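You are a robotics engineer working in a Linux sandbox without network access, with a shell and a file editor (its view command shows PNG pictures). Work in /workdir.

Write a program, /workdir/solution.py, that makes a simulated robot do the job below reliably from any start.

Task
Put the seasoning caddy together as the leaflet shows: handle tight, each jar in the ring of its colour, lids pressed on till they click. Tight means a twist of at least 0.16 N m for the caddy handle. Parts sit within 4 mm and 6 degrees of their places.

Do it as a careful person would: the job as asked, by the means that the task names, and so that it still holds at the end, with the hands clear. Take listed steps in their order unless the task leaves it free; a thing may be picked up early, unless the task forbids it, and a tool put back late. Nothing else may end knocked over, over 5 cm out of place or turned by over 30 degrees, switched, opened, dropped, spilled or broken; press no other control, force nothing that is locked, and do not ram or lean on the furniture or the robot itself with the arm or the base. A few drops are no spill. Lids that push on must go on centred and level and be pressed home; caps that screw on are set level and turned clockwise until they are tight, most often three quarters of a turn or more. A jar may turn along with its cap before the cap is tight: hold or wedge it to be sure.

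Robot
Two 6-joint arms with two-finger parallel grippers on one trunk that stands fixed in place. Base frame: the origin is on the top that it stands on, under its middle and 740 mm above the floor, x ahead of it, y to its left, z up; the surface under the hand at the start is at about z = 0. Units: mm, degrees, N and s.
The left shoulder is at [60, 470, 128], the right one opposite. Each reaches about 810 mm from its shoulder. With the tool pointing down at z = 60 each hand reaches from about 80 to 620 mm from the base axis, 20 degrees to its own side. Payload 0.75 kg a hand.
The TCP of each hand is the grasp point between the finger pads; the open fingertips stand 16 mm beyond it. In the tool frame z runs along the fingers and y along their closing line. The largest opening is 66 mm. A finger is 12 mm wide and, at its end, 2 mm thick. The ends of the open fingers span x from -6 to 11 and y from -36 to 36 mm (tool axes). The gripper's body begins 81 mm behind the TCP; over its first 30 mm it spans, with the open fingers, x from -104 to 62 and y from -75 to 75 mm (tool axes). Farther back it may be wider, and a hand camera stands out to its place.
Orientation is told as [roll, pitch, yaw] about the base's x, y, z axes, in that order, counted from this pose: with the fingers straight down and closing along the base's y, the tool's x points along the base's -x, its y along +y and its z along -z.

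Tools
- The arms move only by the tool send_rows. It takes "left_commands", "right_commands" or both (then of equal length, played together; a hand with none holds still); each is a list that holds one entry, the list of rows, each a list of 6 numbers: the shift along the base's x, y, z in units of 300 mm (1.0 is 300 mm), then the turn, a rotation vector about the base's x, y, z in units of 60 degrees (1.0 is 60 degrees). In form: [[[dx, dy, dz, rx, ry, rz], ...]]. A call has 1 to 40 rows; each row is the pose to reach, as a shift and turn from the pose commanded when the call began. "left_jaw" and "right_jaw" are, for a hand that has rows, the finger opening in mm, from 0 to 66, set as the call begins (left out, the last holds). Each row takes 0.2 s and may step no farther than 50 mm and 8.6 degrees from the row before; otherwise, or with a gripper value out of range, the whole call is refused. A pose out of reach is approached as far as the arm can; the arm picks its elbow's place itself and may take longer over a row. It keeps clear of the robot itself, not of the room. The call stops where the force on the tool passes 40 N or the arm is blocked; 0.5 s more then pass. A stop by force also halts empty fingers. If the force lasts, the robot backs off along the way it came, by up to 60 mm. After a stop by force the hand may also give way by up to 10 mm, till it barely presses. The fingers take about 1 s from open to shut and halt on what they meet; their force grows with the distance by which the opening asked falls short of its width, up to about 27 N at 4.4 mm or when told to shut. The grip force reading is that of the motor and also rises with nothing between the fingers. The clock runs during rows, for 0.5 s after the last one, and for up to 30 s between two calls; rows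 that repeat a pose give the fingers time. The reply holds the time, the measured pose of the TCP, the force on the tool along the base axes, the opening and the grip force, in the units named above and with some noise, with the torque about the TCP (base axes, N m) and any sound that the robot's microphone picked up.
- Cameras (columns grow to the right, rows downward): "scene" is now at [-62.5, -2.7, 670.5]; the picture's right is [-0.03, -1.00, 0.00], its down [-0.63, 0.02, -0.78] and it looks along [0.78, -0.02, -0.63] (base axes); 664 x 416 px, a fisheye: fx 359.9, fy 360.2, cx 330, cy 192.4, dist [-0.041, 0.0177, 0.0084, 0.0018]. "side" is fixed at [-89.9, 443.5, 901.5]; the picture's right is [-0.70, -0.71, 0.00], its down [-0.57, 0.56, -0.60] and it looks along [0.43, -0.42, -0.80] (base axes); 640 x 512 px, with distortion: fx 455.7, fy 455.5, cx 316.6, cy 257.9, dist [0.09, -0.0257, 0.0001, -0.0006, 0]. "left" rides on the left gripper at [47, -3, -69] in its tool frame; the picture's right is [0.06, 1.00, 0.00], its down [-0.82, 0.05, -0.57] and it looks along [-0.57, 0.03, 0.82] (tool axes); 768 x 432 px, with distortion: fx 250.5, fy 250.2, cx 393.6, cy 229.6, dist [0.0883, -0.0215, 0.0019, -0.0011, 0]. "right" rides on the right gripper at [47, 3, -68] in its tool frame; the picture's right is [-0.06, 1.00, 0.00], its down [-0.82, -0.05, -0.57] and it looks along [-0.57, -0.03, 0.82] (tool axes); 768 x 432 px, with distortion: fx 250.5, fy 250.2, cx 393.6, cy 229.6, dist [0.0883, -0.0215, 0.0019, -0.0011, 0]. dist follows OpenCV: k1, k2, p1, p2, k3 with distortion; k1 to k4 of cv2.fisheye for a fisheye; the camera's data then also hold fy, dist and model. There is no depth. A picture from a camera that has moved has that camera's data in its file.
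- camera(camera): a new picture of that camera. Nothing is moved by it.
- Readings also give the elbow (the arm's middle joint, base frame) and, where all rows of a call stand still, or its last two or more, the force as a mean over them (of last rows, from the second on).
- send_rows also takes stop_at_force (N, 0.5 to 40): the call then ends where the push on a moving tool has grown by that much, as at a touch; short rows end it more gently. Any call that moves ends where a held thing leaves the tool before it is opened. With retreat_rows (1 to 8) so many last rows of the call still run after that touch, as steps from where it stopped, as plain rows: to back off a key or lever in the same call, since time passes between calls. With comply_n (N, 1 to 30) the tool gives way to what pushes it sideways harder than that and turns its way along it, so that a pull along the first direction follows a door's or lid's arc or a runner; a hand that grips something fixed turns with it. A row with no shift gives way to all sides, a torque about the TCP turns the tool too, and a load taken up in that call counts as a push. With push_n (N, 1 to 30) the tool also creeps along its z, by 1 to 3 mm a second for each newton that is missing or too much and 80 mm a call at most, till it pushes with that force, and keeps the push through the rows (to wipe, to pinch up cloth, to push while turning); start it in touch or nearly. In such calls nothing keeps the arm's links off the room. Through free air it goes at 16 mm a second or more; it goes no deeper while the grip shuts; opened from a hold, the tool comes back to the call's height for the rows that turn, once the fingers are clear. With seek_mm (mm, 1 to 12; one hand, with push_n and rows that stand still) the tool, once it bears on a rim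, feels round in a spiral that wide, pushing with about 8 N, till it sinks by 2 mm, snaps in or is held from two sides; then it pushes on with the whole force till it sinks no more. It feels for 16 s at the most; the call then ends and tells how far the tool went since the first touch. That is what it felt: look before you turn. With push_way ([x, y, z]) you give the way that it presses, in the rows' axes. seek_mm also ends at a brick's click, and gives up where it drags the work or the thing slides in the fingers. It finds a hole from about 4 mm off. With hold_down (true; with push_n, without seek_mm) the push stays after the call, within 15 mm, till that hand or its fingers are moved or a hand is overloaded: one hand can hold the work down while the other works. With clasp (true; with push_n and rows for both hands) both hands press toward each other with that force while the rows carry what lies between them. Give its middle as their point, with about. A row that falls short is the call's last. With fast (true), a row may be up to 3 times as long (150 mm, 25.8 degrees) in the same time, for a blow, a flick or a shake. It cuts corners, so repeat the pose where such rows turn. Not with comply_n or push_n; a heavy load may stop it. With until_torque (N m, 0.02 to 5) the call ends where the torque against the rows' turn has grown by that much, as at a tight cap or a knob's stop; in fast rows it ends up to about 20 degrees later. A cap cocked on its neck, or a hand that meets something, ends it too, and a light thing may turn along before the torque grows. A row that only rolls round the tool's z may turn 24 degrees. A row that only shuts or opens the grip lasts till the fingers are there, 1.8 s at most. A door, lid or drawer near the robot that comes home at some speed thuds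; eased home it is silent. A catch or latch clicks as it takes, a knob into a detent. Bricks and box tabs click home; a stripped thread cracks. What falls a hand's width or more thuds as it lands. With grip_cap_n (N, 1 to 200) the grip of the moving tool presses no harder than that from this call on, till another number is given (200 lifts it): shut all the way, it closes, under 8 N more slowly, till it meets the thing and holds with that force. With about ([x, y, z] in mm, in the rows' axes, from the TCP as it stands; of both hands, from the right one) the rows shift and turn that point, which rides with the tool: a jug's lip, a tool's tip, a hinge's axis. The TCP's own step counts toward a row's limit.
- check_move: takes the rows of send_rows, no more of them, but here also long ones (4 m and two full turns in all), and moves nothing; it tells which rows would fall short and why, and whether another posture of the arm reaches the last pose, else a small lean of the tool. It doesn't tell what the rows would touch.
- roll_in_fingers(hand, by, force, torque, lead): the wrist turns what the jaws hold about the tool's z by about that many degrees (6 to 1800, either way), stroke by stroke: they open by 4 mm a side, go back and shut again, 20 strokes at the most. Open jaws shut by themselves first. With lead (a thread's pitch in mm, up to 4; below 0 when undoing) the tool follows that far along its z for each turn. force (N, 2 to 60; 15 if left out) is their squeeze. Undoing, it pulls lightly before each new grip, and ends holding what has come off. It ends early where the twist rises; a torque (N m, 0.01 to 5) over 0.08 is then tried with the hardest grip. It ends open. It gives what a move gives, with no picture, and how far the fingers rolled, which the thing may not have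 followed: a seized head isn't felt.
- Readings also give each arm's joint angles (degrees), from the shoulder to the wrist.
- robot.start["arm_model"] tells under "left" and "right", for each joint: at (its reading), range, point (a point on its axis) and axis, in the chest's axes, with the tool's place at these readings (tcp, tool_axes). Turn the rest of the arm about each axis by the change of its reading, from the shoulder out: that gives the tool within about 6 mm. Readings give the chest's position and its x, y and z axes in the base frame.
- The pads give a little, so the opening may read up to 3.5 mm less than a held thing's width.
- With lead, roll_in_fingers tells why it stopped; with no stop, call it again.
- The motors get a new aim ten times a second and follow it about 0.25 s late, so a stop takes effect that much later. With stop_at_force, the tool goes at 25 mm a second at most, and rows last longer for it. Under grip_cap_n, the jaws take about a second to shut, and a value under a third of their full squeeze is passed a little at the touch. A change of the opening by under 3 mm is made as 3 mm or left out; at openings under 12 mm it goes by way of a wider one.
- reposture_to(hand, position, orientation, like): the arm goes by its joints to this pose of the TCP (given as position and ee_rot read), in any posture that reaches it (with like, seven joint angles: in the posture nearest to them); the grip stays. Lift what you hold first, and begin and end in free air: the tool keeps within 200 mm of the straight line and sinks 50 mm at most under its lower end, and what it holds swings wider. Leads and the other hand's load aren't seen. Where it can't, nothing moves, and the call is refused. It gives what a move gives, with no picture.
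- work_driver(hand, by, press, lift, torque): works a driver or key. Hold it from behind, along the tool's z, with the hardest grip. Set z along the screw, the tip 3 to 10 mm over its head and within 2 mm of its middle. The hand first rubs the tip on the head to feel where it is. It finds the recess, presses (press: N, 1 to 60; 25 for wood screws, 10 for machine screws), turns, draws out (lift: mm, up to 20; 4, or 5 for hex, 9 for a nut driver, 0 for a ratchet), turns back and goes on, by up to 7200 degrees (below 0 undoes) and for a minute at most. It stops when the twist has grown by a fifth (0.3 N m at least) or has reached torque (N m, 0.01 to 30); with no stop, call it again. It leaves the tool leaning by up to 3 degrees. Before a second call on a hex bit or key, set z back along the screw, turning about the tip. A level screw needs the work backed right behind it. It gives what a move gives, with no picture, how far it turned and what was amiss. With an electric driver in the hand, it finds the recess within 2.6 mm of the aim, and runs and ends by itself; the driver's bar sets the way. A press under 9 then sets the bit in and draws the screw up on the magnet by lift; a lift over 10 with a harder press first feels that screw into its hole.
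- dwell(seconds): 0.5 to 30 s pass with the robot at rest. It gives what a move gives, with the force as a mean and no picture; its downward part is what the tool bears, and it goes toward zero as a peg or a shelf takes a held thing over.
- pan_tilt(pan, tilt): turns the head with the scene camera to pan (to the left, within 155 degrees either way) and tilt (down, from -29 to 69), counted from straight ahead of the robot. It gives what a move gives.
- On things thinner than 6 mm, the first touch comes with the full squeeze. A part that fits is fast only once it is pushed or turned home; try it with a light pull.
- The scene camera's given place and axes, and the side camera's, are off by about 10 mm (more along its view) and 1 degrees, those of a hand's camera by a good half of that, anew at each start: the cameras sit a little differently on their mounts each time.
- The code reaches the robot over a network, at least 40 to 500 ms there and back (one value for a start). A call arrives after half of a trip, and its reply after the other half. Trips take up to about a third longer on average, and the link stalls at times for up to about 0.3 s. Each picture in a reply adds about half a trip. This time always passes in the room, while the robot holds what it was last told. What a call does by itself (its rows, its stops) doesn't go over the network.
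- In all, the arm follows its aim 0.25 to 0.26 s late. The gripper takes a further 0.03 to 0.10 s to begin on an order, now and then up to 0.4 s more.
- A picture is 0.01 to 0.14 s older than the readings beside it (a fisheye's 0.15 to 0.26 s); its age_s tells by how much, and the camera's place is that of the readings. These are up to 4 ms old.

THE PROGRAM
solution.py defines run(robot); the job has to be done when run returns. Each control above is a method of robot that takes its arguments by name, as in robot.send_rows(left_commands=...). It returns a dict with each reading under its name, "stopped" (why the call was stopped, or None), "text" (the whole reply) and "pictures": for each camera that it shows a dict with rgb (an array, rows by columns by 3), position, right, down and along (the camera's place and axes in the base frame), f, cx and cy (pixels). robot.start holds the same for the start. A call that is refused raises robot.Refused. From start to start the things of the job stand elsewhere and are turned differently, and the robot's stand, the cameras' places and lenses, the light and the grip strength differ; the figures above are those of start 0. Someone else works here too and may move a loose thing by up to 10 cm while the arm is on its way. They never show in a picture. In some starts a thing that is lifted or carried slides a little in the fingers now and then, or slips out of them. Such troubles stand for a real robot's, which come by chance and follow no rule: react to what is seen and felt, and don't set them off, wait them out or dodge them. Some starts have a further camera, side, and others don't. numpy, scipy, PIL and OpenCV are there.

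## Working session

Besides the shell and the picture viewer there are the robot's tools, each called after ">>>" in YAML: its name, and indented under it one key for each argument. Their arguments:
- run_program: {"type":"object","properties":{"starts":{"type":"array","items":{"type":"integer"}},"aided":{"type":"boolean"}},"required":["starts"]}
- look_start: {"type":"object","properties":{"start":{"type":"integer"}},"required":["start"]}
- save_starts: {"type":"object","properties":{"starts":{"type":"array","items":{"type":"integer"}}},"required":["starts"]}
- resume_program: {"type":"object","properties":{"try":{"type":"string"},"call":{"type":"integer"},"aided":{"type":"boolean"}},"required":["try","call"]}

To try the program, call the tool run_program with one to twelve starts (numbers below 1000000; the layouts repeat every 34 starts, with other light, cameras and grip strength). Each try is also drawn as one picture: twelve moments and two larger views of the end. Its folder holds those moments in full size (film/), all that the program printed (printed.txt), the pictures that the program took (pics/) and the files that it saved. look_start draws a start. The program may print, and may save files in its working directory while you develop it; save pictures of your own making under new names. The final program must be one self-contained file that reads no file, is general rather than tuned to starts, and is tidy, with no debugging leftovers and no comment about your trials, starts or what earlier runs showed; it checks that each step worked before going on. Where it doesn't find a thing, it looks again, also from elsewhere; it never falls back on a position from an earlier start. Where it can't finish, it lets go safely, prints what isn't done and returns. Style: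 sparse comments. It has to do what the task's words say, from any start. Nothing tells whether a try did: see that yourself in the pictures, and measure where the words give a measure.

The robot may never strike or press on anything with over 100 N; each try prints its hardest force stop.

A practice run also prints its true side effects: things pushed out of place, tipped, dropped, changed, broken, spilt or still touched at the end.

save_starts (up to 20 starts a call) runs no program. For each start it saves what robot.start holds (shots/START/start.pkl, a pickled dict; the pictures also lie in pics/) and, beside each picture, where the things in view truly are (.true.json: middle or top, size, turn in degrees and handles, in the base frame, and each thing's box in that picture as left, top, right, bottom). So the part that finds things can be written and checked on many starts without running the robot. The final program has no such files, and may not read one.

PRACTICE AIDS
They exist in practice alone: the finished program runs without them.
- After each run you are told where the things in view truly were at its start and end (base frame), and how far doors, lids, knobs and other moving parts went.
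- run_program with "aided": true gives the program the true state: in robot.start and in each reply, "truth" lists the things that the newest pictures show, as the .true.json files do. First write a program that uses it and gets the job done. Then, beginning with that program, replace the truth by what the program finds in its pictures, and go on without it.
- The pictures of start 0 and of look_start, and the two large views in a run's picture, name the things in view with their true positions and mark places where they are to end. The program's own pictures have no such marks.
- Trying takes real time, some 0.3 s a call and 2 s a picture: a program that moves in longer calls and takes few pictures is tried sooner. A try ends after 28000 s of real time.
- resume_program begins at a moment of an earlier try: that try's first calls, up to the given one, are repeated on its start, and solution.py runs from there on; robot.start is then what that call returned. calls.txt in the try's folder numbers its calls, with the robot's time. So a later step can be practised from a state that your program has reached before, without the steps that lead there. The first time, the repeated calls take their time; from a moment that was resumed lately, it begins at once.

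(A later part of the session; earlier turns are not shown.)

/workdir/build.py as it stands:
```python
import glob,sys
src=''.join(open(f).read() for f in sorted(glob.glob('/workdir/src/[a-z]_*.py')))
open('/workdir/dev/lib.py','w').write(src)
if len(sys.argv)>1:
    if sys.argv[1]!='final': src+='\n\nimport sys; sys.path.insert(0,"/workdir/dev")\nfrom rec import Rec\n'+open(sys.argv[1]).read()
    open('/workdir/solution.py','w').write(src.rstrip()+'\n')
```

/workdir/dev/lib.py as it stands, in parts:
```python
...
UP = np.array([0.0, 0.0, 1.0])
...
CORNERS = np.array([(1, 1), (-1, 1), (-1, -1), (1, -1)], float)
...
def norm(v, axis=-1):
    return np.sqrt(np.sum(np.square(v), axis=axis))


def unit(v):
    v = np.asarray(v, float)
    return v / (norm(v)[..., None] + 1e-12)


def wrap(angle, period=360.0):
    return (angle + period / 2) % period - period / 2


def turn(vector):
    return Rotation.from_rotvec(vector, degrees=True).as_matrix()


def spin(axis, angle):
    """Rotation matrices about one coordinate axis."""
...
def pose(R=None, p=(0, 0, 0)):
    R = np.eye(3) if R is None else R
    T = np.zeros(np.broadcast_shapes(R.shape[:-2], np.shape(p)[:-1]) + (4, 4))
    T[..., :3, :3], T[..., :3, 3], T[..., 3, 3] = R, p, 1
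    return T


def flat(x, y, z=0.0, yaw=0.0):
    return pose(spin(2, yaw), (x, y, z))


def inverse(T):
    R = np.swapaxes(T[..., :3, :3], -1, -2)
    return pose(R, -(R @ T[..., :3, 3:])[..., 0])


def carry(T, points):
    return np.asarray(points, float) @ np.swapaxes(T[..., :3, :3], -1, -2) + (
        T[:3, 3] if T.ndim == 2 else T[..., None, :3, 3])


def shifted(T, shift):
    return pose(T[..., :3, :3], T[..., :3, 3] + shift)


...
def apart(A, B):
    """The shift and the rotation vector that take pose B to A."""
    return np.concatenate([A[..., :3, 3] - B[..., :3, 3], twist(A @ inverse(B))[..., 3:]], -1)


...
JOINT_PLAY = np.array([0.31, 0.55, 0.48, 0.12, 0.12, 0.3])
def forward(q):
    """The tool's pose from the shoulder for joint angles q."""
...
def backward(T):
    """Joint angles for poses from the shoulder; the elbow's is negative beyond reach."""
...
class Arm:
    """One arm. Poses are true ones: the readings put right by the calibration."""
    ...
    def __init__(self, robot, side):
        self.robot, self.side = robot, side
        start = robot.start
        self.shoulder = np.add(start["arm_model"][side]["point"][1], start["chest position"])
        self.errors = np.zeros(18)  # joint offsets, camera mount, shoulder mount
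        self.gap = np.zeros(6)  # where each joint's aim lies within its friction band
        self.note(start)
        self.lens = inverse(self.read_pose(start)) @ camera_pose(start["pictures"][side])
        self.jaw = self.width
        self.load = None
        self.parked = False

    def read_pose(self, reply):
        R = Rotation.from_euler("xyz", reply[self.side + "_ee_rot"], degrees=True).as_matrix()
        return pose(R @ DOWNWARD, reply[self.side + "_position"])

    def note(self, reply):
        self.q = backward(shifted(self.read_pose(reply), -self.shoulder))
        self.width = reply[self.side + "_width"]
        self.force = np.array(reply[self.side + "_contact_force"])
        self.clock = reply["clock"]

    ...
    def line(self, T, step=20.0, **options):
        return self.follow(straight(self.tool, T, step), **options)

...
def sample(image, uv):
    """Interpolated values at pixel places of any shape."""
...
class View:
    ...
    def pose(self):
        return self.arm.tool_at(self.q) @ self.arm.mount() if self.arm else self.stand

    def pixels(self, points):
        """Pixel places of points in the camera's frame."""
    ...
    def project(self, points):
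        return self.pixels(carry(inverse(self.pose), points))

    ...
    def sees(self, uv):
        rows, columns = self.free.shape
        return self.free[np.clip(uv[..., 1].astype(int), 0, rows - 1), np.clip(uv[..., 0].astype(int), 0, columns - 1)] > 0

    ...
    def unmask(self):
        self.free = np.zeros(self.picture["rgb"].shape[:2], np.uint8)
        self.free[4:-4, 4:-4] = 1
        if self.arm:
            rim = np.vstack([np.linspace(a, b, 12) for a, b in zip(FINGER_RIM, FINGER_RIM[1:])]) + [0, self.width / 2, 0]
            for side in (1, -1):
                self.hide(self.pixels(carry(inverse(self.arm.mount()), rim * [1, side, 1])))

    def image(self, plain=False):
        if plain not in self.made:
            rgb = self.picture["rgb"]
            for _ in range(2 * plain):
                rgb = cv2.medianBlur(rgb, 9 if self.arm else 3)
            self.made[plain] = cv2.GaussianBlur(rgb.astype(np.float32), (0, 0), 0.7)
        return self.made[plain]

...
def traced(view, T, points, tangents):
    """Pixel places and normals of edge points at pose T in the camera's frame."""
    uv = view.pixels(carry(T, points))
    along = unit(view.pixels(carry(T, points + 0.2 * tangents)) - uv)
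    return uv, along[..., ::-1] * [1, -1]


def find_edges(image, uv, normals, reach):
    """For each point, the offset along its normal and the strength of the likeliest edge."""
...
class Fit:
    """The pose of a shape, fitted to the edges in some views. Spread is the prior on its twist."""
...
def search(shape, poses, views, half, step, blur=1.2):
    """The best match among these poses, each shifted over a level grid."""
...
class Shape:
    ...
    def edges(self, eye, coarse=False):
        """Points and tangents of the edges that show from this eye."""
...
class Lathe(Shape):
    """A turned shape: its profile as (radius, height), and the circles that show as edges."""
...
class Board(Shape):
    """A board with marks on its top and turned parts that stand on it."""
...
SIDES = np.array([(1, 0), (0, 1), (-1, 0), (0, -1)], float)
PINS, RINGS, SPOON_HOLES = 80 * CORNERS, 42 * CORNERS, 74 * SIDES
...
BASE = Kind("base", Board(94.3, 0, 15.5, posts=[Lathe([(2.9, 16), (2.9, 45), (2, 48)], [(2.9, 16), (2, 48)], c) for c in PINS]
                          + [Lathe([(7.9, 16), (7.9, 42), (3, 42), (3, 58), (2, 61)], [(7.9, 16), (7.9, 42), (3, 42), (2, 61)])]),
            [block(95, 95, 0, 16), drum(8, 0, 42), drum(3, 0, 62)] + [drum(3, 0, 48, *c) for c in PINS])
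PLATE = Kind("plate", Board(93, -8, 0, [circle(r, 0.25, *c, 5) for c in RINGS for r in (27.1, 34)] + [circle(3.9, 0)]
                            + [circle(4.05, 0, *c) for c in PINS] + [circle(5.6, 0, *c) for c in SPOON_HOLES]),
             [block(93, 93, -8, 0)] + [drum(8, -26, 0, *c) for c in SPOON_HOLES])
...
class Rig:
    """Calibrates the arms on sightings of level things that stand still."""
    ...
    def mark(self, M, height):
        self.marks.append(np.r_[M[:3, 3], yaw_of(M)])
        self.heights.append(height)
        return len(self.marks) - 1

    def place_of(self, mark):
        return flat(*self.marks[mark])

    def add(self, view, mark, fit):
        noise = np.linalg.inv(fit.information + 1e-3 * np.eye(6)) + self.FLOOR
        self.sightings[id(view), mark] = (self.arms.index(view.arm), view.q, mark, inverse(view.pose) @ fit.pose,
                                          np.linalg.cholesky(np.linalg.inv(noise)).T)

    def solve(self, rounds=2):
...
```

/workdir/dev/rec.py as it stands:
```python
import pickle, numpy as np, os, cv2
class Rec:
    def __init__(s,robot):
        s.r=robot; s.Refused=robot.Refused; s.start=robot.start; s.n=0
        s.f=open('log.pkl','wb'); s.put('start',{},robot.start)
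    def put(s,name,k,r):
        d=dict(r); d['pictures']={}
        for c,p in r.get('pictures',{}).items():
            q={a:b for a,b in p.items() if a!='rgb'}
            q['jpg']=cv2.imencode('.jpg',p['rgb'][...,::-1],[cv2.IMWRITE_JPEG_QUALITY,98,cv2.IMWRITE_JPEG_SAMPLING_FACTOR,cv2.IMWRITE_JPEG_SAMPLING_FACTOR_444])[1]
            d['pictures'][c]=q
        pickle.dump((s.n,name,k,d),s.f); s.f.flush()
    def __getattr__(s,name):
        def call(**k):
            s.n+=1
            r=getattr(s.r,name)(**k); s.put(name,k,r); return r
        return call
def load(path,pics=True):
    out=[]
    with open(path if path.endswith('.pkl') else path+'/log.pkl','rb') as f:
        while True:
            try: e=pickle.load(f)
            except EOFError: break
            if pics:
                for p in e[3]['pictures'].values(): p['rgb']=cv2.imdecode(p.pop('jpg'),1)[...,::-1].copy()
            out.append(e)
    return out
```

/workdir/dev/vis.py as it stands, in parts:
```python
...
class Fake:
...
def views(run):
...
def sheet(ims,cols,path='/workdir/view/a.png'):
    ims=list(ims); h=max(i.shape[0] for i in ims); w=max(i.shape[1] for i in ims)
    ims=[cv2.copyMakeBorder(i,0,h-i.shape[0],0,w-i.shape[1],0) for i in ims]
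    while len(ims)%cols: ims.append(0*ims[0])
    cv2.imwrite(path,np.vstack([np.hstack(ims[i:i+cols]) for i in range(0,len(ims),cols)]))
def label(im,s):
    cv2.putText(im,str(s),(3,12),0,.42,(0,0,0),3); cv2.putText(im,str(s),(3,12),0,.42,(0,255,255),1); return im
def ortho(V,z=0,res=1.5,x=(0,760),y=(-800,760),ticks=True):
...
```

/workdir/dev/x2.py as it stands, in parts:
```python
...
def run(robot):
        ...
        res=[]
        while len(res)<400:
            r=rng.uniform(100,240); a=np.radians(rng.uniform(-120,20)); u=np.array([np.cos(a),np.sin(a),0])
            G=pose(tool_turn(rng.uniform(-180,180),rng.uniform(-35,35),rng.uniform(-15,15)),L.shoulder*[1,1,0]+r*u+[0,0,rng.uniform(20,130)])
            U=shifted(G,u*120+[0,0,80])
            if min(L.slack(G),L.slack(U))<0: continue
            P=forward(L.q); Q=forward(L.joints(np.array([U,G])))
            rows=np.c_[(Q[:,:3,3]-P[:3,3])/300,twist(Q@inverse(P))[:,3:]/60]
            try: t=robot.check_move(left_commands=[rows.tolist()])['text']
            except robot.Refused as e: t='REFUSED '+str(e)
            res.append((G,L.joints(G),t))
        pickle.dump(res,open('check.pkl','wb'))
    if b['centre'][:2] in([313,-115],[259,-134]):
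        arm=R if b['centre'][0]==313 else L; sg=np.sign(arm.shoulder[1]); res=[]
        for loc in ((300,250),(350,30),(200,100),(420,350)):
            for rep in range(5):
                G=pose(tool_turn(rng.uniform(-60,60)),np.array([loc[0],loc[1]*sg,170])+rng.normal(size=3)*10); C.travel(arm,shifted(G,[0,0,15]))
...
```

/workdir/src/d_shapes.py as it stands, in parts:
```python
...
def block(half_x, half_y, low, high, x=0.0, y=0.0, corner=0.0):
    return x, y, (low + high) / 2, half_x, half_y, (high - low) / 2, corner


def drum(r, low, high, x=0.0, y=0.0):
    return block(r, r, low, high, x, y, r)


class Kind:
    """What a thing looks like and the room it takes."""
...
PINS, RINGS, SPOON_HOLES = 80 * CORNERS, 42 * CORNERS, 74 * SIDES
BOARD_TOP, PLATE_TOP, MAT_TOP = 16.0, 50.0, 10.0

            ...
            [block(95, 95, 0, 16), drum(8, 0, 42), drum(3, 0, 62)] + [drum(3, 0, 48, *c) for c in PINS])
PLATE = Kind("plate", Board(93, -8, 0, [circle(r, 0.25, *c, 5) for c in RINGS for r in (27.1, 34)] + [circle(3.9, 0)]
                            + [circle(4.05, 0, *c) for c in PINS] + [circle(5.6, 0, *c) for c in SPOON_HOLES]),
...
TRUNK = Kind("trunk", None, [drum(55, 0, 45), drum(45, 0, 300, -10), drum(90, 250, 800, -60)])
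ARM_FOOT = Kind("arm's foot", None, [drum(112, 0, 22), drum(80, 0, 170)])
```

View /workdir/view/a.png

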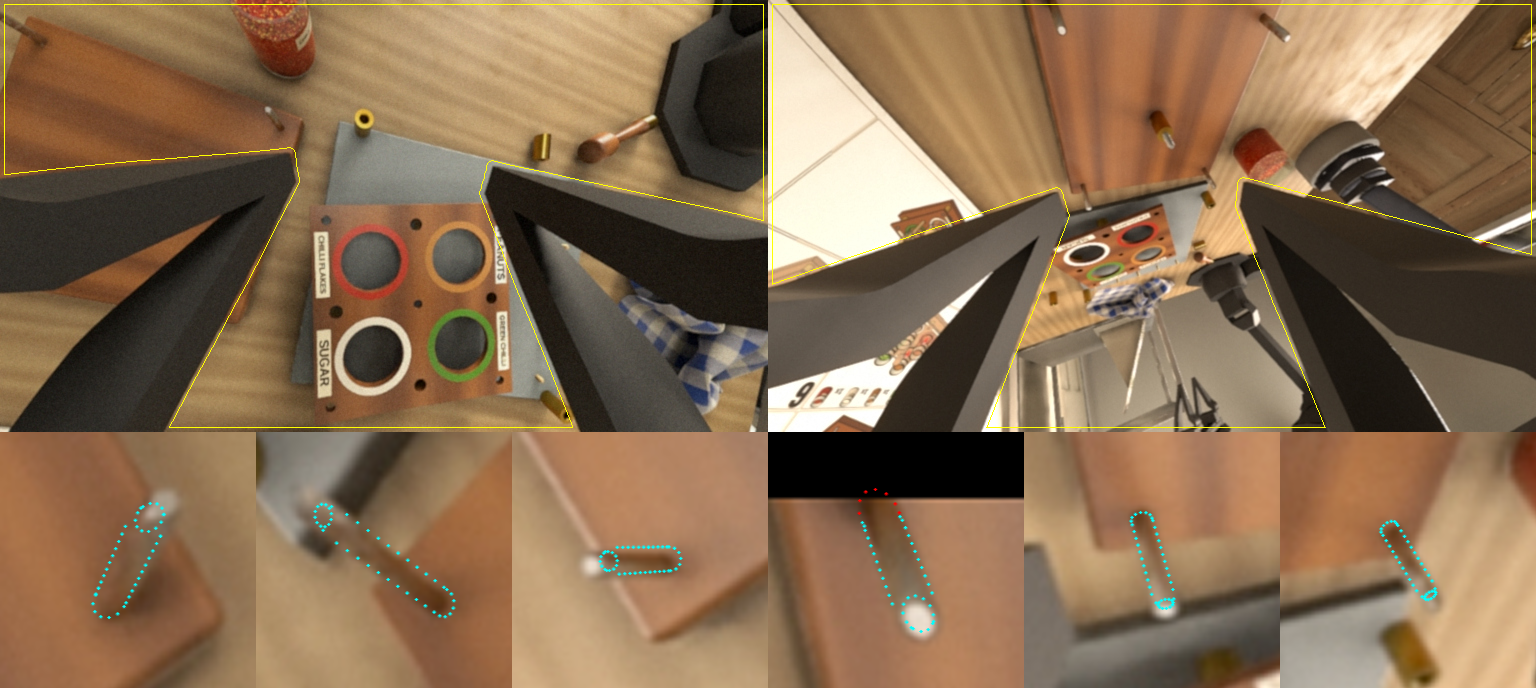

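```bash
cd /workdir && cat > dev/t21.py <<'E'
from vis import *
from scipy.optimize import least_squares
def series(run,side):
    L=load(run,False); st=L[0][3]; st['pictures'][side]['rgb']=None
    A=Arm(Fake(st),side); q0=A.q.copy(); out=[]
    for n,name,k,r in L[1:]:
        if name=='send_rows' and side+'_commands' in k:
            if r['stopped'] or 'reach' in r['text']: break
            A.note(r); out.append((np.array(k[side+'_commands'][0]),A.q.copy()))
    return q0,out
def feats(q):
    q=np.atleast_2d(q); up=spin(2,q[:,0])@spin(1,q[:,1]); fo=up@spin(1,q[:,2]); W=fo@spin(2,q[:,3]); R=W@spin(1,q[:,4])@spin(2,q[:,5])
    ax1=up[...,1]; tq=lambda ax,v: np.sum(ax*np.cross(v,-UP),-1)
    u=up@[59.55,0,300]/305.; f=fo[...,2]; z=R[...,2]; x=R[...,0]
    return {1:np.c_[tq(ax1,u),tq(ax1,f),tq(ax1,z)],2:np.c_[tq(ax1,f),tq(ax1,z),tq(ax1,x)],3:np.c_[tq(f,z),tq(f,x)],4:np.c_[tq(W[...,1],z),tq(W[...,1],x)]}
def sag(q,p):
    F=feats(q); s=np.zeros((len(F[1]),6)); s[:,1]=F[1]@p[:3]; s[:,2]=F[2]@p[3:6]; s[:,3]=F[3]@p[6:8]; s[:,4]=F[4]@p[8:10]; return s
def resid(x,q0,S):
    P=forward(q0+x[:6]); p=x[6:16]; play=x[16:22]; R=[]; state=q0+x[:6]; Q=np.array([s[1] for s in S]); sg=sag(Q,p)
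    for rows,q in S:
        T=pose(turn(rows[:,3:]*60)@P[:3,:3],P[:3,3]+rows[:,:3]*300); C=backward(T); P=T[-1]
        for c in C: state=np.clip(state,c-abs(play),c+abs(play))
        R.append(state-q)
    return wrap(np.array(R))+sg
if __name__=='__main__':
  for s in (0,1,3,8,17,31):
    for side in ('left','right'):
        q0,S=series(f'runs/009_start{s}',side); S=S[:26]
        o=least_squares(lambda x:np.r_[resid(x,q0,S).ravel(),x[6:16]*.03],np.r_[np.zeros(16),JOINT_PLAY],loss='soft_l1',f_scale=.2,max_nfev=25)
        print(s,side,len(S),'init',o.x[:6]+sag(q0,o.x[6:16])[0],'sag',o.x[6:16],'\n     play',abs(o.x[16:]),'rms',resid(o.x,q0,S).std(0),forward(q0+o.x[:6])[:3,3]-forward(q0)[:3,3])
E
python3 dev/t21.py
```

```text
0 left 3 init [ 0.15  0.85 -0.19 -0.09  0.33  0.11] sag [ 1.44  0.44 -0.38  0.75 -0.18 -0.26  0.25 -0.14  0.55 -0.29] 
     play [0.3  0.03 0.   0.09 0.33 0.19] rms [0.06 0.   0.   0.   0.   0.07] [ 1.46  0.3  11.01]
0 right 17 init [-0.15  0.12 -0.42  0.07  0.14 -0.09] sag [ 0.77  0.63  0.29  0.26 -1.63  0.39  0.45  0.19  1.58 -0.22] 
     play [0.21 0.46 0.11 0.13 0.01 0.28] rms [0.17 0.34 0.33 0.1  0.3  0.18] [-0.61 -1.05  5.92]
1 left 8 init [ 0.16  0.3  -0.27 -0.15  0.24  0.11] sag [ 1.01  0.67  0.3   0.47  0.71 -0.19  0.29  0.01 -0.83  0.14] 
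     play [0.11 0.41 0.39 0.08 0.16 0.08] rms [0.13 0.11 0.19 0.1  0.12 0.14] [-0.44  0.44  7.64]
1 right 7 init [-0.08  0.21 -0.27 -0.07  0.22 -0.3 ] sag [0.74 0.9  0.13 0.33 0.34 0.05 0.4  0.13 0.09 0.06] 
     play [0.06 0.41 0.49 0.18 0.1  0.39] rms [0.06 0.22 0.17 0.04 0.17 0.14] [-1.   -0.74  4.48]
3 left 8 init [ 0.07 -0.56  0.22 -0.11 -0.13  0.16] sag [ 0.17  0.37 -0.45  0.49  0.68  0.01  0.27 -0.02  0.46 -0.02] 
     play [0.34 0.19 0.61 0.25 0.   0.35] rms [0.09 0.13 0.12 0.07 0.15 0.27] [-0.09  0.54  9.91]
3 right 3 init [-0.1   0.27 -0.69  0.13  0.17 -0.08] sag [ 0.92  0.44  0.02  0.38  0.22  0.37  0.38 -0.24  0.06 -0.33] 
     play [0.   0.63 0.07 0.1  0.05 0.23] rms [0.04 0.04 0.04 0.06 0.02 0.05] [1.85 0.87 7.25]
8 left 13 init [-0.18  0.15  0.22  0.05 -0.15 -0.05] sag [ 0.91  0.75  0.08  0.36  0.45  0.01  0.43 -0.05  0.07 -0.04] 
     play [0.2  0.51 0.59 0.13 0.26 0.35] rms [0.14 0.31 0.39 0.09 0.26 0.2 ] [-1.37 -0.09  9.64]
8 right 6 init [ 0.14 -0.14 -0.35 -0.09  0.39  0.09] sag [ 1.11  0.27  0.57  0.57 -0.76  0.88  0.13  0.08  1.14 -0.83] 
     play [0.41 0.69 0.28 0.24 0.02 0.27] rms [0.19 0.1  0.04 0.05 0.02 0.26] [-1.36 -0.44  8.56]
17 left 8 init [ 0.06 -2.05  2.73  0.11 -1.47  0.16] sag [-0.65  0.59 -0.55  1.24 -0.45  0.38  0.79  0.05  0.18 -0.49] 
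     play [0.16 0.47 1.08 0.   0.37 0.22] rms [0.14 0.06 0.36 0.19 0.24 0.26] [ 0.78  0.25 10.56]
17 right 7 init [-0.08  0.15  0.42 -0.   -0.09 -0.03] sag [ 1.17  0.56  0.35  0.63  0.17 -0.36  0.46  0.21  0.69  0.37] 
     play [0.09 0.37 0.54 0.08 0.18 0.27] rms [0.13 0.11 0.17 0.11 0.07 0.07] [-0.61 -0.45  5.2 ]
31 left 5 init [ 0.07  0.13 -0.33 -0.07  0.1  -0.01] sag [ 0.94  0.42  0.65  0.53  0.17  0.07  0.8   0.8   0.84 -0.04] 
     play [0.18 0.45 0.36 0.26 0.   0.37] rms [0.14 0.06 0.01 0.04 0.07 0.04] [2.31 0.15 6.39]
31 right 7 init [ 0.1  -0.04 -0.48  0.1  -0.02  0.1 ] sag [ 1.15  0.17  0.88  0.29 -0.28  0.07  0.59 -0.14  0.87  0.05] 
     play [0.26 0.51 0.   0.31 0.29 0.46] rms [0.19 0.16 0.21 0.09 0.11 0.11] [0.19 0.8  4.11]
```

```bash
cd /workdir && cat > dev/t22.py <<'E'
from vis import *
import re,collections
c=collections.Counter()
for s in (0,1,3,8,17,31):
    L=load(f'runs/009_start{s}',False); A={h:Arm(Fake(dict(L[0][3])),h) for h in('left','right')}
    for n,name,k,r in L[1:]:
        if name=='send_rows':
            h='left' if 'left_commands' in k else 'right'; q0=A[h].q; A[h].note(r)
            if 'reach' in r['text'] and s in (0,3):
                rows=np.array(k[h+'_commands'][0]); P=forward(q0); Q=backward(pose(turn(rows[:,3:]*60)@P[:3,:3],P[:3,3]+rows[:,:3]*300))
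                print(s,n,h,re.sub(r'(left|right)_.*','',r['text'].replace('\n',' '))[:330],Q.min(0).round(),Q.max(0).round())
print(L[0][3]['arm_model']['left']['range'],L[0][3]['arm_model']['left']['at'],backward(shifted(A['left'].read_pose(L[0][3]),-A['left'].shoulder)))
E
python3 dev/t22.py
```

```text
0 10 left clock: 23.2  [ -64.  -42.   49.  -32.   47. -135.] [-17.  34. 137.  28. 126.  23.]
0 20 left clock: 45.7  [-77.  -3.   3. -15.  46. -89.] [-50.  53. 105.  31. 132. 166.]
0 21 left clock: 46.5  [ -66.   54. -234.  -16.  132.  -24.] [-53.  58.  -9.  20. 139.  50.]
0 57 left clock: 111.8  [-72.  34.  20.  -8.  92. -75.] [-68.  49.  48.  12. 119. 112.]
3 20 left clock: 43.8  [-80. -12.  28. -13.  50. -92.] [-50.  45. 116.  32. 124. 162.]
3 21 left clock: 44.7  [-62.  43. -19. -15. 130. -40.] [-53.  55.  32.   8. 143.  10.]
3 28 right clock: 62.0  [ 68.  11.   4. -29.  62. -86.] [ 87.  55.  87.  13. 131.  99.]
[[-175.0, 175.0], [-104.0, 70.0], [0.0, 0.0], [2.0, 178.0], [-175.0, 175.0], [-105.0, 126.0], [-175.0, 175.0]] [0.31, -3.71, 0.0, 99.36, -0.1, 85.51, 0.31] [-0.31 -3.69 99.35  0.09 85.45 -0.32]
```

```bash
cd /workdir && cat > dev/t21.py <<'E'
from vis import *
from scipy.optimize import least_squares
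import glob
def series(run,side):
    L=load(run,False); st=L[0][3]
    A=Arm(Fake(st),side); out=[]
    for n,name,k,r in L[1:]:
        if name=='send_rows' and side+'_commands' in k:
            q0=A.q.copy(); A.note(r); out.append((q0,np.array(k[side+'_commands'][0]),A.q.copy(),not(r['stopped'] or 'reach' in r['text'])))
    return out
def feats(q):
    up=spin(2,q[...,0])@spin(1,q[...,1]); fo=up@spin(1,q[...,2]); W=fo@spin(2,q[...,3]); R=W@spin(1,q[...,4])@spin(2,q[...,5])
    ax1=up[...,1]; tq=lambda ax,v: np.sum(ax*np.cross(v,-UP),-1)
    u=up@[59.55,0,300]/305.; f=fo[...,2]; z=R[...,2]
    return tq(ax1,u),tq(ax1,f),tq(ax1,z),tq(f,z),tq(W[...,1],z)
def sag(q,p):
    u,f,z,a,b=feats(q); return np.stack([0*u,p[0]*u+p[1]*f+p[2]*z,p[3]*f+p[4]*z,p[5]*a,p[6]*b,0*u],-1)
def pack(S):
    n=40; rows=np.array([np.vstack([s[1]]+[s[1][-1]]*(n-len(s[1]))) for s in S]); return np.array([s[0] for s in S]),rows,np.array([s[2] for s in S]),np.array([s[3] for s in S])
def resid(x,D):
    q0,rows,q1,ok=D; p=x[:7]; play=abs(x[7:13]); gap=np.zeros_like(q0); Rr=turn(rows[...,3:].reshape(-1,3)*60).reshape(len(q0),40,3,3)
    for it in range(2):
        state=q0+sag(q0,p); P=forward(state+gap); C=backward(pose(Rr@P[:,None,:3,:3],P[:,None,:3,3]+rows[...,:3]*300))
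        for k in range(40): state=np.clip(state,C[:,k]-play,C[:,k]+play)
        gap=np.roll(C[:,-1]-state,1,0)
    good=ok&np.roll(ok,1)&(np.abs(q1-q0).max(1)>5)
    return wrap(state-sag(q1,p)-q1)[good],q1[good]
allS=[]
for run in sorted(glob.glob('runs/009_start*')):
    S=series(run,'left')[:24]+series(run,'right')[:24]; allS+=S; D=pack(S)
    o=least_squares(lambda x:resid(x,D)[0].ravel(),np.r_[1,.5,.2,.5,.2,.3,.3,JOINT_PLAY],loss='soft_l1',f_scale=.2,max_nfev=10)
    print(run[9:],o.x,resid(o.x,D)[0].std(0))
D=pack(allS); o=least_squares(lambda x:resid(x,D)[0].ravel(),np.r_[1,.5,.2,.5,.2,.3,.3,JOINT_PLAY],loss='soft_l1',f_scale=.2,max_nfev=10)
for x in (o.x,np.r_[np.zeros(7),JOINT_PLAY]):
    r,q=resid(x,D); e=forward(q+r)[:,:3,3]-forward(q)[:,:3,3]; print(x,r.std(0),e.std(0))
E
python3 dev/t21.py
```

```text
start0 [-0.78 -0.59 -0.32 -0.44  0.19 -0.43 -0.24  0.19  0.43 -0.32  0.15  0.11  0.3 ] [0.27 0.46 0.64 0.18 0.42 0.3 ]
start1 [-0.61 -0.66  0.3  -0.61 -0.93 -0.09 -0.06 -0.05  0.54  0.74  0.09  0.24  0.18] [0.2  0.45 0.89 0.28 0.49 0.33]
start10 [-0.85 -0.63 -1.36 -0.5   1.74 -0.91 -1.18  0.17  0.54 -0.27 -0.    0.16  0.28] [0.28 0.46 0.75 0.3  0.53 0.44]
start16 [-0.83 -0.58 -0.21 -0.62  0.52 -0.76 -0.6   0.15  0.49  0.41  0.04 -0.15  0.27] [0.36 0.52 0.78 0.34 0.59 0.46]
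start17 [-0.45 -0.92  0.02 -0.21  0.08 -0.42 -0.24  0.21  0.39  0.4   0.1   0.18  0.43] [0.33 0.55 0.73 0.28 0.54 0.38]
start2 [-0.74 -0.52 -0.07 -0.65 -0.25 -1.06 -0.24  0.19  0.5   0.57  0.05 -0.09  0.39] [0.18 0.33 0.45 0.29 0.35 0.39]
start24 [-0.68 -0.67 -0.08 -0.47  0.02 -0.88 -0.21  0.06  0.51 -0.29  0.   -0.04  0.26] [0.16 0.29 0.45 0.22 0.34 0.3 ]
start29 [-0.69 -0.41 -0.66 -0.68 -0.95 -0.85 -0.75  0.14  0.44 -0.66  0.15  0.08  0.27] [0.35 0.38 0.73 0.26 0.39 0.43]
start3 [-1.   -0.39  0.05 -0.73 -0.43 -0.56 -0.31  0.1   0.8   0.68  0.13  0.26  0.24] [0.3  0.61 0.64 0.22 0.4  0.34]
start31 [-0.79 -0.89 -0.36 -0.24 -1.16 -0.15  0.29  0.17  0.48  0.38  0.14 -0.05  0.22] [0.32 0.41 0.68 0.21 0.34 0.41]
start4 [-0.9  -0.62 -0.51 -0.44 -0.04 -0.21 -0.39  0.23  0.45  0.32  0.16  0.04  0.19] [0.24 0.3  0.38 0.15 0.28 0.22]
start8 [-1.27 -0.52 -0.15 -0.35 -0.52 -0.3  -0.06  0.23  0.64 -0.56  0.14  0.16  0.38] [0.47 0.52 0.72 0.33 0.48 0.51]
[-0.89 -0.54 -0.21 -0.55 -0.15 -0.51 -0.34  0.15  0.56  0.46  0.11 -0.14  0.28] [0.33 0.5  0.82 0.28 0.51 0.43] [1.69 1.59 2.63]
[0.   0.   0.   0.   0.   0.   0.   0.31 0.55 0.48 0.12 0.12 0.3 ] [0.56 1.09 1.53 0.94 1.18 1.19] [2.28 1.97 5.42]
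```

```bash
cd /workdir && cat > dev/d9.py <<'E'
from vis import *
import pickle,os,time
RUNS=(0,1,2,3,4,8,10,16,17,24,29,31)
def data(s,redo=False):
    A,V,T=views(f'runs/009_start{s}'); fn=f'dev/cal9_{s}.pkl'; arms=list(A.values())
    hand=[v for n,v in V if v.arm]; head=[v for n,v in V if not v.arm]
    if redo or not os.path.exists(fn):
        rig=Rig(arms); b=T['caddy base'][0]; p=T['jar holder plate'][0]
        marks=[(PLATE,rig.mark(flat(*p['centre'][:2],36,p['yaw']),36)),(BASE,rig.mark(flat(*b['centre'][:2],0,b['yaw']),0))]
        for rnd in range(3):
            for v in hand:
                v.unmask()
                for kind,k in marks:
                    M=rig.place_of(k); pts=carry(M,np.c_[80*np.r_[CORNERS,SIDES,[[0,0]]],np.zeros(9)])
                    if v.sees(v.project(pts)).sum()<4 or norm(v.pose[:3,3]-M[:3,3])>400 or carry(inverse(v.pose),pts)[:,2].min()<50: continue
                    if rnd==0: sc,M=search(kind.shape,[M@flat(0,0,dz,a) for a in range(-8,9,4) for dz in(-10,0,10)],[v],30,2.5,2)
                    f=Fit(kind.shape,M,[v],[20,20,20,5,5,5],(9,7,5,3,2,1.5) if rnd==0 else (3,2,1.5))
                    rig.sightings.pop((id(v),k),None)
                    if f.share>.5:
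                        rig.add(v,k,f)
                        if rnd==0: rig.solve()
            rig.solve()
        print(s,len(rig.strain),np.sort(rig.strain)[::-1].round().astype(int),np.round(rig.marks,2)[:,2])
        pickle.dump(([a.errors for a in arms],rig.marks),open(fn,'wb'))
    E,marks=pickle.load(open(fn,'rb'))
    for a,e in zip(arms,E): a.errors=e
    for v in hand: v.unmask()
    return A,hand,head,T,[flat(*m) for m in marks]
if __name__=='__main__':
    for s in RUNS: data(s,True)
E
python3 dev/d9.py
cat > dev/t23.py <<'E'
from d9 import *
# pin and stud profile by averaging side views
out=[]
for which in ('pin','stud'):
  for s in (0,1,3,8,17,31):
    A,H,S,T,(P,B)=data(s); acc=[];
    for v in H:
        for c in (PINS if which=='pin' else [(0,0)]):
            foot=carry(B,[*c,0]); e=v.pose[:3,3]-foot-45*UP; el=np.degrees(np.arcsin(e[2]/norm(e)))
            if el>62 or norm(e)>300: continue
            side=unit(np.cross(e,UP)); Z,X=np.meshgrid(np.arange(75,10,-.2),np.arange(-12,12,.2),indexing='ij')
            uv=v.project(foot+X[...,None]*side+Z[...,None]*UP)
            if v.sees(uv).all(): acc.append(sample(v.image(),uv))
    im=np.clip(np.mean(acc,0),0,255).astype(np.uint8)[...,::-1].copy() if acc else np.zeros((325,120,3),np.uint8)
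    for z in range(15,75,5): cv2.line(im,(0,int((75-z)*5)),(25,int((75-z)*5)),(0,255,255)); cv2.putText(im,str(z),(0,int((75-z)*5)-1),0,.3,(0,255,255))
    out.append(cv2.resize(label(im,len(acc)),None,fx=1,fy=1))
sheet(out,12)
E
python3 dev/t23.py
```

```text
0 27 [569  69  55  39  34  27  26  22  18  16  14  13  12  12   9   9   8   6   6   6   6   5   4   2   2   1   1] [35.31  1.06]
1 29 [171  62  44  41  39  38  35  28  28  25  25  19  14  12   9   9   7   7   7   6   4   3   3   3   2   2   2   2   2] [35.2   0.93]
2 27 [126 122  91  48  34  32  31  30  26  18  17  16  14  14  11   9   8   4   4   3   3   2   2   2   2   1   1] [35.22  1.09]
3 30 [76 44 32 26 23 22 14 14 13 13 11 11 11 10 10  8  8  8  8  7  5  4  4  4  3  3  2  2  2  1] [35.3   1.17]
4 33 [144  66  52  34  26  25  24  22  20  17  15  14  13  12  11  10  10  10   9   8   8   6   6   4   4   3   3   3   3   3   2   1   1] [35.11  0.91]
8 36 [134 112  76  58  46  36  34  34  31  30  27  24  22  20  17  14  13  12  11   9   9   9   8   7   7   6   6   3   2   2   2   2   2   1   1   1] [35.17  1.16]
10 29 [88 55 33 28 21 21 21 18 17 14 14 14 12 12 11 10 10  9  8  8  8  6  6  4  4  4  4  4  3] [35.28  0.99]
16 28 [62 39 34 20 20 18 15 15 14 11 10 10 10 10  9  8  5  4  3  3  3  2  2  2  1  1  1  0] [35.11  1.01]
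17 29 [375  81  66  42  36  31  22  21  20  20  19  18  14  12  12   9   7   6   6   5   5   4   4   4   4   3   2   2   1] [35.19  1.16]
24 22 [79 41 31 24 21 20 15  7  6  6  5  5  5  4  3  3  2  2  2  2  2  1] [35.38  1.11]
29 30 [61 47 34 26 25 23 22 22 20 20 18 16 13 13 11 10  9  9  8  7  5  5  5  4  4  4  3  3  2  2] [35.42  1.04]
31 30 [360 252 121  55  40  30  30  29  23  18  17  17  14  13  12  12  12   9   9   8   7   6   5   5   5   4   3   3   3   2] [35.48  0.96]
```

View /workdir/view/a.png

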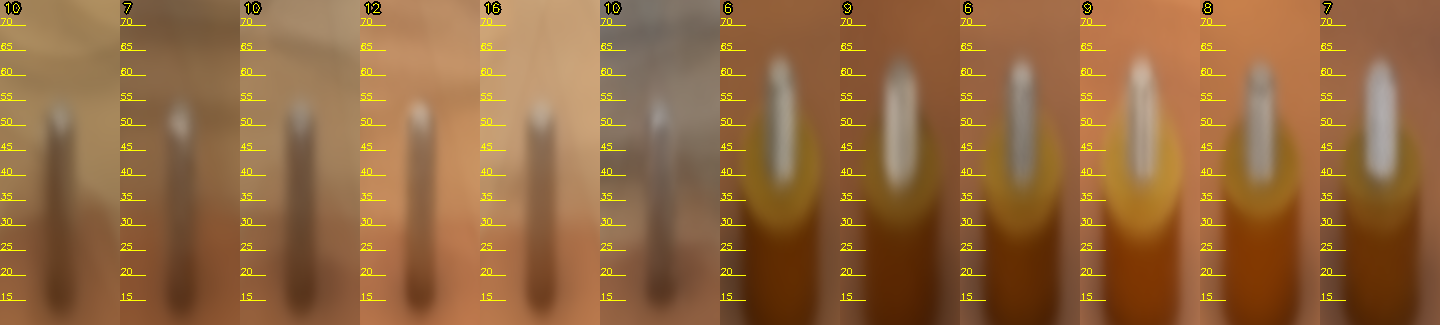

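```bash
cd /workdir && cat > dev/t24.py <<'E'
from d9 import *
def base(half=94.3,high=15.5,pr=2.9,ptop=52,ptip=2,pch=2,sr=3,stop=61,post=42,low=0,pin=80):
    return Board(half,low,high,posts=[Lathe([(pr,16),(pr,ptop-pch),(ptip,ptop)],[(pr,16),(ptip,ptop)],c) for c in CORNERS*pin]
       +[Lathe([(7.9,16),(7.9,post),(sr,post),(sr,stop-3),(2,stop)],[(7.9,16),(7.9,post),(sr,post),(2,stop)])])
S=[]
for s in (0,1,3,8,17,31):
    A,H,Hd,T,(P,B)=data(s); S.append(([v for v in H if norm(v.pose[:3,3]-B[:3,3])<330 and v.sees(v.project(B[None,:3,3]))[0] and carry(inverse(v.pose),B[:3,3])[2]>80],B))
# residual by edge group, base pose from a fit
sh=base(); rows=[]
for V,B in S:
    f=Fit(sh,B,V,[3,3,3,.01,.01,2],(2,1.5,1.5)); print(len(V),f.share.round(2),apart(f.pose,B),f.pose[2,3].round(2))
    for v in V:
        C=v.pose; T=inverse(C)@f.pose; pts,tan=sh.edges(inverse(T)[:3,3]); uv,n=traced(v,T,pts,tan); ok=v.sees(uv); pts,tan,uv,n=pts[ok],tan[ok],uv[ok],n[ok]
        off,st=find_edges(v.image(),uv,n,2.5); m=np.abs(pts[:,:2]).max(1)
        ctr=np.where((m<20)[:,None],0,np.sign(pts[:,:2])*80); rad=unit(np.c_[pts[:,:2]-ctr,0*m]); rad[m>90]=np.c_[np.sign(pts[:,:2])*(np.abs(pts[:,:2])==m[:,None]),0*m][m>90]
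        d=lambda w:np.sum((v.pixels(carry(T,pts+.1*w))-uv)*n,1)/.1
        rows.append(np.c_[m,pts[:,2],abs(tan[:,2]),off,st,d(rad),d(UP)])
R=np.vstack(rows); m,z,ver=R[:,:3].T
for name,k in (('top edge',(m>90)&(z>10)),('low edge',(m>90)&(z<10)),('pin side',(m>70)&(m<90)&(ver>.95)),('pin foot',(m>70)&(m<90)&(ver<.1)&(z<20)),('pin top',(m>70)&(m<90)&(ver<.1)&(z>40)),('post side',(m<20)&(ver>.95)&(z<42)),('post foot',(m<20)&(ver<.1)&(z<20)),('post top',(m<20)&(m>5)&(ver<.1)&(z==42)),('stud side',(m<20)&(ver>.95)&(z>42)),('stud foot',(m<4)&(ver<.1)&(z==42)),('stud top',(m<20)&(ver<.1)&(z>55))):
    r=R[k&(R[:,4]>1)]; x=np.zeros(2)
    for sc in (1.5,1,.7,.5,.5,.5):
        w=1/(1+((r[:,3]-r[:,5:]@x)/sc)**2)**2; x=np.linalg.solve(r[:,5:].T@(r[:,5:]*w[:,None])+.5*np.eye(2),r[:,5:].T@(w*r[:,3]))
    print(name,k.sum(),len(r),'dr,dz',x,'inl',np.mean(abs(r[:,3]-r[:,5:]@x)<.5).round(2),'str',np.median(r[:,4]).round(1))
E
python3 dev/t24.py
```

```text
12 0.63 [ 0.02 -0.01 -0.01 -0.    0.    0.03] 1.04
11 0.6 [-0.04 -0.04 -0.07  0.    0.   -0.02] 0.86
11 0.67 [-0.06  0.01 -0.03 -0.   -0.    0.03] 1.14
14 0.62 [-0.02 -0.03 -0.06 -0.    0.    0.03] 1.1
12 0.66 [ 0.03 -0.02 -0.07  0.    0.    0.02] 1.1
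11 0.65 [ 0.08 -0.   -0.15  0.   -0.    0.  ] 0.81
top edge 6174 6137 dr,dz [ 0.41 -0.72] inl 0.62 str 6.1
low edge 1465 1396 dr,dz [0.53 2.43] inl 0.61 str 5.7
pin side 4655 4589 dr,dz [ 0.02 -0.  ] inl 0.63 str 7.7
pin foot 1410 1406 dr,dz [-0.04  0.45] inl 0.77 str 8.7
pin top 1979 1930 dr,dz [-0.24  0.17] inl 0.54 str 7.1
post side 1401 1392 dr,dz [-0.1  0. ] inl 0.66 str 6.8
post foot 723 716 dr,dz [-0.13  0.26] inl 0.8 str 10.7
post top 1192 1170 dr,dz [0.06 0.29] inl 0.77 str 6.6
stud side 840 836 dr,dz [-0.06  0.  ] inl 0.56 str 11.4
stud foot 499 489 dr,dz [-0.2   0.73] inl 0.67 str 12.2
stud top 840 816 dr,dz [-0.15 -0.71] inl 0.62 str 6.7
```

```bash
cd /workdir && python3 - <<'E'
import sys; sys.path.insert(0,'dev')
from vis import *
for s in (0,2):
  L=load(f'runs/009_start{s}',False); seen=set()
  for t in L[0][3]['truth']:
    if s==0 or 'spacer' in t['name'] or 'lid' in t['name']: print({k:v for k,v in t.items() if k not in('box','boxes')})
E
```

```text
{'name': 'caddy base', 'centre': [329.0, -18.0, 31.0], 'size': [190.0, 190.0, 62.0], 'yaw': -103.0, 'tilt': 0, 'foot_top_z': [0.0, 62.0]}
{'name': 'brass spacer', 'centre': [136.0, 352.0, 13.0], 'size': [16.0, 15.0, 26.0], 'yaw': -115.0, 'tilt': 0, 'foot_top_z': [0.0, 26.0]}
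{'name': 'brass spacer', 'centre': [497.0, 208.0, 8.0], 'size': [16.0, 15.0, 26.0], 'yaw': -92.0, 'tilt': 90, 'foot_top_z': [0.0, 15.0]}
{'name': 'brass spacer', 'centre': [501.0, 424.0, 8.0], 'size': [16.0, 15.0, 26.0], 'yaw': -59.0, 'tilt': 90, 'foot_top_z': [-3.0, 18.0]}
{'name': 'brass spacer', 'centre': [450.0, 368.0, 23.0], 'size': [16.0, 15.0, 26.0], 'yaw': 4.0, 'tilt': 0, 'foot_top_z': [10.0, 36.0]}
{'name': 'jar holder plate', 'centre': [352.0, 246.0, 23.0], 'size': [186.0, 186.0, 26.0], 'yaw': -93.0, 'tilt': 0, 'foot_top_z': [10.0, 36.0]}
{'name': 'chilli flake jar', 'centre': [340.0, -192.0, 43.0], 'size': [53.0, 53.0, 66.0], 'yaw': -90.0, 'tilt': 0, 'foot_top_z': [10.0, 76.0]}
{'name': 'seasoning spoon', 'centre': [420.0, -210.0, 65.0], 'size': [21.0, 9.0, 110.0], 'yaw': -90.0, 'tilt': 0, 'foot_top_z': [10.0, 120.0]}
{'name': 'sugar jar', 'centre': [327.0, -273.0, 43.0], 'size': [53.0, 53.0, 66.0], 'yaw': 36.0, 'tilt': 0, 'foot_top_z': [10.0, 76.0]}
{'name': 'seasoning spoon', 'centre': [420.0, -280.0, 65.0], 'size': [21.0, 9.0, 110.0], 'yaw': -90.0, 'tilt': 0, 'foot_top_z': [10.0, 120.0]}
{'name': 'peanut jar', 'centre': [340.0, -356.0, 43.0], 'size': [53.0, 53.0, 66.0], 'yaw': -90.0, 'tilt': 0, 'foot_top_z': [10.0, 76.0]}
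{'name': 'seasoning spoon', 'centre': [420.0, -350.0, 65.0], 'size': [21.0, 9.0, 110.0], 'yaw': -90.0, 'tilt': 0, 'foot_top_z': [10.0, 120.0]}
{'name': 'green chilli jar', 'centre': [504.0, -393.0, 33.0], 'size': [53.0, 53.0, 66.0], 'yaw': 79.0, 'tilt': 0, 'foot_top_z': [0.0, 66.0]}
{'name': 'seasoning spoon', 'centre': [420.0, -420.0, 65.0], 'size': [21.0, 9.0, 110.0], 'yaw': -90.0, 'tilt': 0, 'foot_top_z': [10.0, 120.0]}
{'name': 'caddy handle', 'centre': [554.0, 398.0, 12.0], 'size': [28.0, 28.0, 94.0], 'yaw': 71.0, 'tilt': 85, 'foot_top_z': [-10.0, 34.0]}
{'name': 'jar lid', 'centre': [149.0, -112.0, 13.0], 'size': [53.0, 53.0, 26.0], 'yaw': 25.0, 'tilt': 0, 'foot_top_z': [0.0, 26.0]}
{'name': 'brass spacer', 'centre': [229.0, 233.0, 23.0], 'size': [16.0, 15.0, 26.0], 'yaw': 41.0, 'tilt': 0, 'foot_top_z': [10.0, 36.0]}
{'name': 'brass spacer', 'centre': [161.0, 20.0, 13.0], 'size': [16.0, 15.0, 26.0], 'yaw': 18.0, 'tilt': 0, 'foot_top_z': [0.0, 26.0]}
{'name': 'brass spacer', 'centre': [212.0, -22.0, 8.0], 'size': [16.0, 15.0, 26.0], 'yaw': -1.0, 'tilt': 90, 'foot_top_z': [-2.0, 18.0]}
{'name': 'brass spacer', 'centre': [159.0, 315.0, 13.0], 'size': [16.0, 15.0, 26.0], 'yaw': -58.0, 'tilt': 0, 'foot_top_z': [0.0, 26.0]}
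{'name': 'jar lid', 'centre': [177.0, -285.0, 15.0], 'size': [53.0, 53.0, 26.0], 'yaw': -121.0, 'tilt': 5, 'foot_top_z': [-2.0, 31.0]}
```

```bash
cd /workdir && python3 - <<'E'
import re
p='src/d_shapes.py'; s=open(p).read()
a=s.index('BOARD_TOP, PLATE_TOP'); b=s.index('PLATE = Kind')
s=s[:a]+'''BOARD_TOP, PLATE_TOP, MAT_TOP = 18.0, 52.0, 10.0

BASE = Kind("base", Board(94.7, 4.2, 16.6, posts=[Lathe([(2.9, 18), (2.9, 52), (1.8, 54)], [(2.9, 18.2), (1.8, 54)], c) for c in PINS]
                          + [Lathe([(7.9, 18), (7.9, 44), (2.9, 44), (2.9, 60), (1.9, 62)], [(7.8, 18), (7.9, 44), (2.8, 44.4), (1.9, 62)])]),
            [block(95, 95, 0, 18), drum(8, 0, 44), drum(3, 0, 62)] + [drum(3, 0, 54, *c) for c in PINS])
'''+s[b:]
s=s.replace('[drum(112, 0, 22), drum(80, 0, 170)]','[drum(106, 0, 80), drum(72, 0, 170)]')
open(p,'w').write(s)
E
python3 build.py; python3 dev/d9.py | cut -c1-60,100-
cat > dev/t25.py <<'E'
from d9 import *
ims=[]
for s in (3,17):
    A,H,S,T,(P,B)=data(s)
    ims.append(ortho(H,5,1.6,x=(40,640),y=(-720,640),ticks=False)); ims.append(cv2.resize(S[0].picture['rgb'][...,::-1],None,fx=.9,fy=.9))
cv2.imwrite('view/a.png',np.vstack([np.hstack([a[:374],b[:374]]) for a,b in zip(ims[::2],ims[1::2])]))
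E
python3 dev/t25.py
```

```text
0 27 [723  41  27  19  16  14  13  13  12  11  10  10   7    2   2   1   1] [35.98  0.12]
1 29 [19 18 17 17 16 16 14 13 11 11 10  9  8  7  7  7  6  5 7  0.03]
2 27 [154 138  39  16  16  14  12  11   9   8   7   6   6    2   1   1   1] [35.84  0.13]
3 30 [32 26 23 21 15 14 13 11 10  8  7  6  6  6  6  6  6  6 6.01  0.16]
4 33 [146  19  18  15  14  12  12  11  10   9   8   8   8    3   3   3   3   3   2   2   2   1   1] [35.77 -0.07]
8 36 [57 35 35 15 14 12 11 10 10 10  9  8  8  8  6  5  5  5  2  1  1  1  1] [35.88  0.17]
10 29 [15 15 15 14 14 14 13 12 11 10  9  8  8  7  7  6  6  592  0.13]
16 28 [19 14 11  9  9  8  7  6  5  5  5  4  4  3  3  3  3  3 0.01]
17 29 [402  42  31  24  15  10   8   8   8   7   7   7   6    3   2   2   2   2   1] [35.89  0.21]
24 22 [8 7 7 6 6 4 4 3 3 3 3 3 2 2 2 2 2 2 2 2 2 1] [35.98  
29 30 [57 32 16 16 15 10  9  9  9  8  8  6  6  5  5  5  5  536.08  0.03]
31 31 [369 268  20  19  18  17  17  13  11  10   9   9   9    4   4   4   4   4   3   3   2] [36.05  0.2 ]
```

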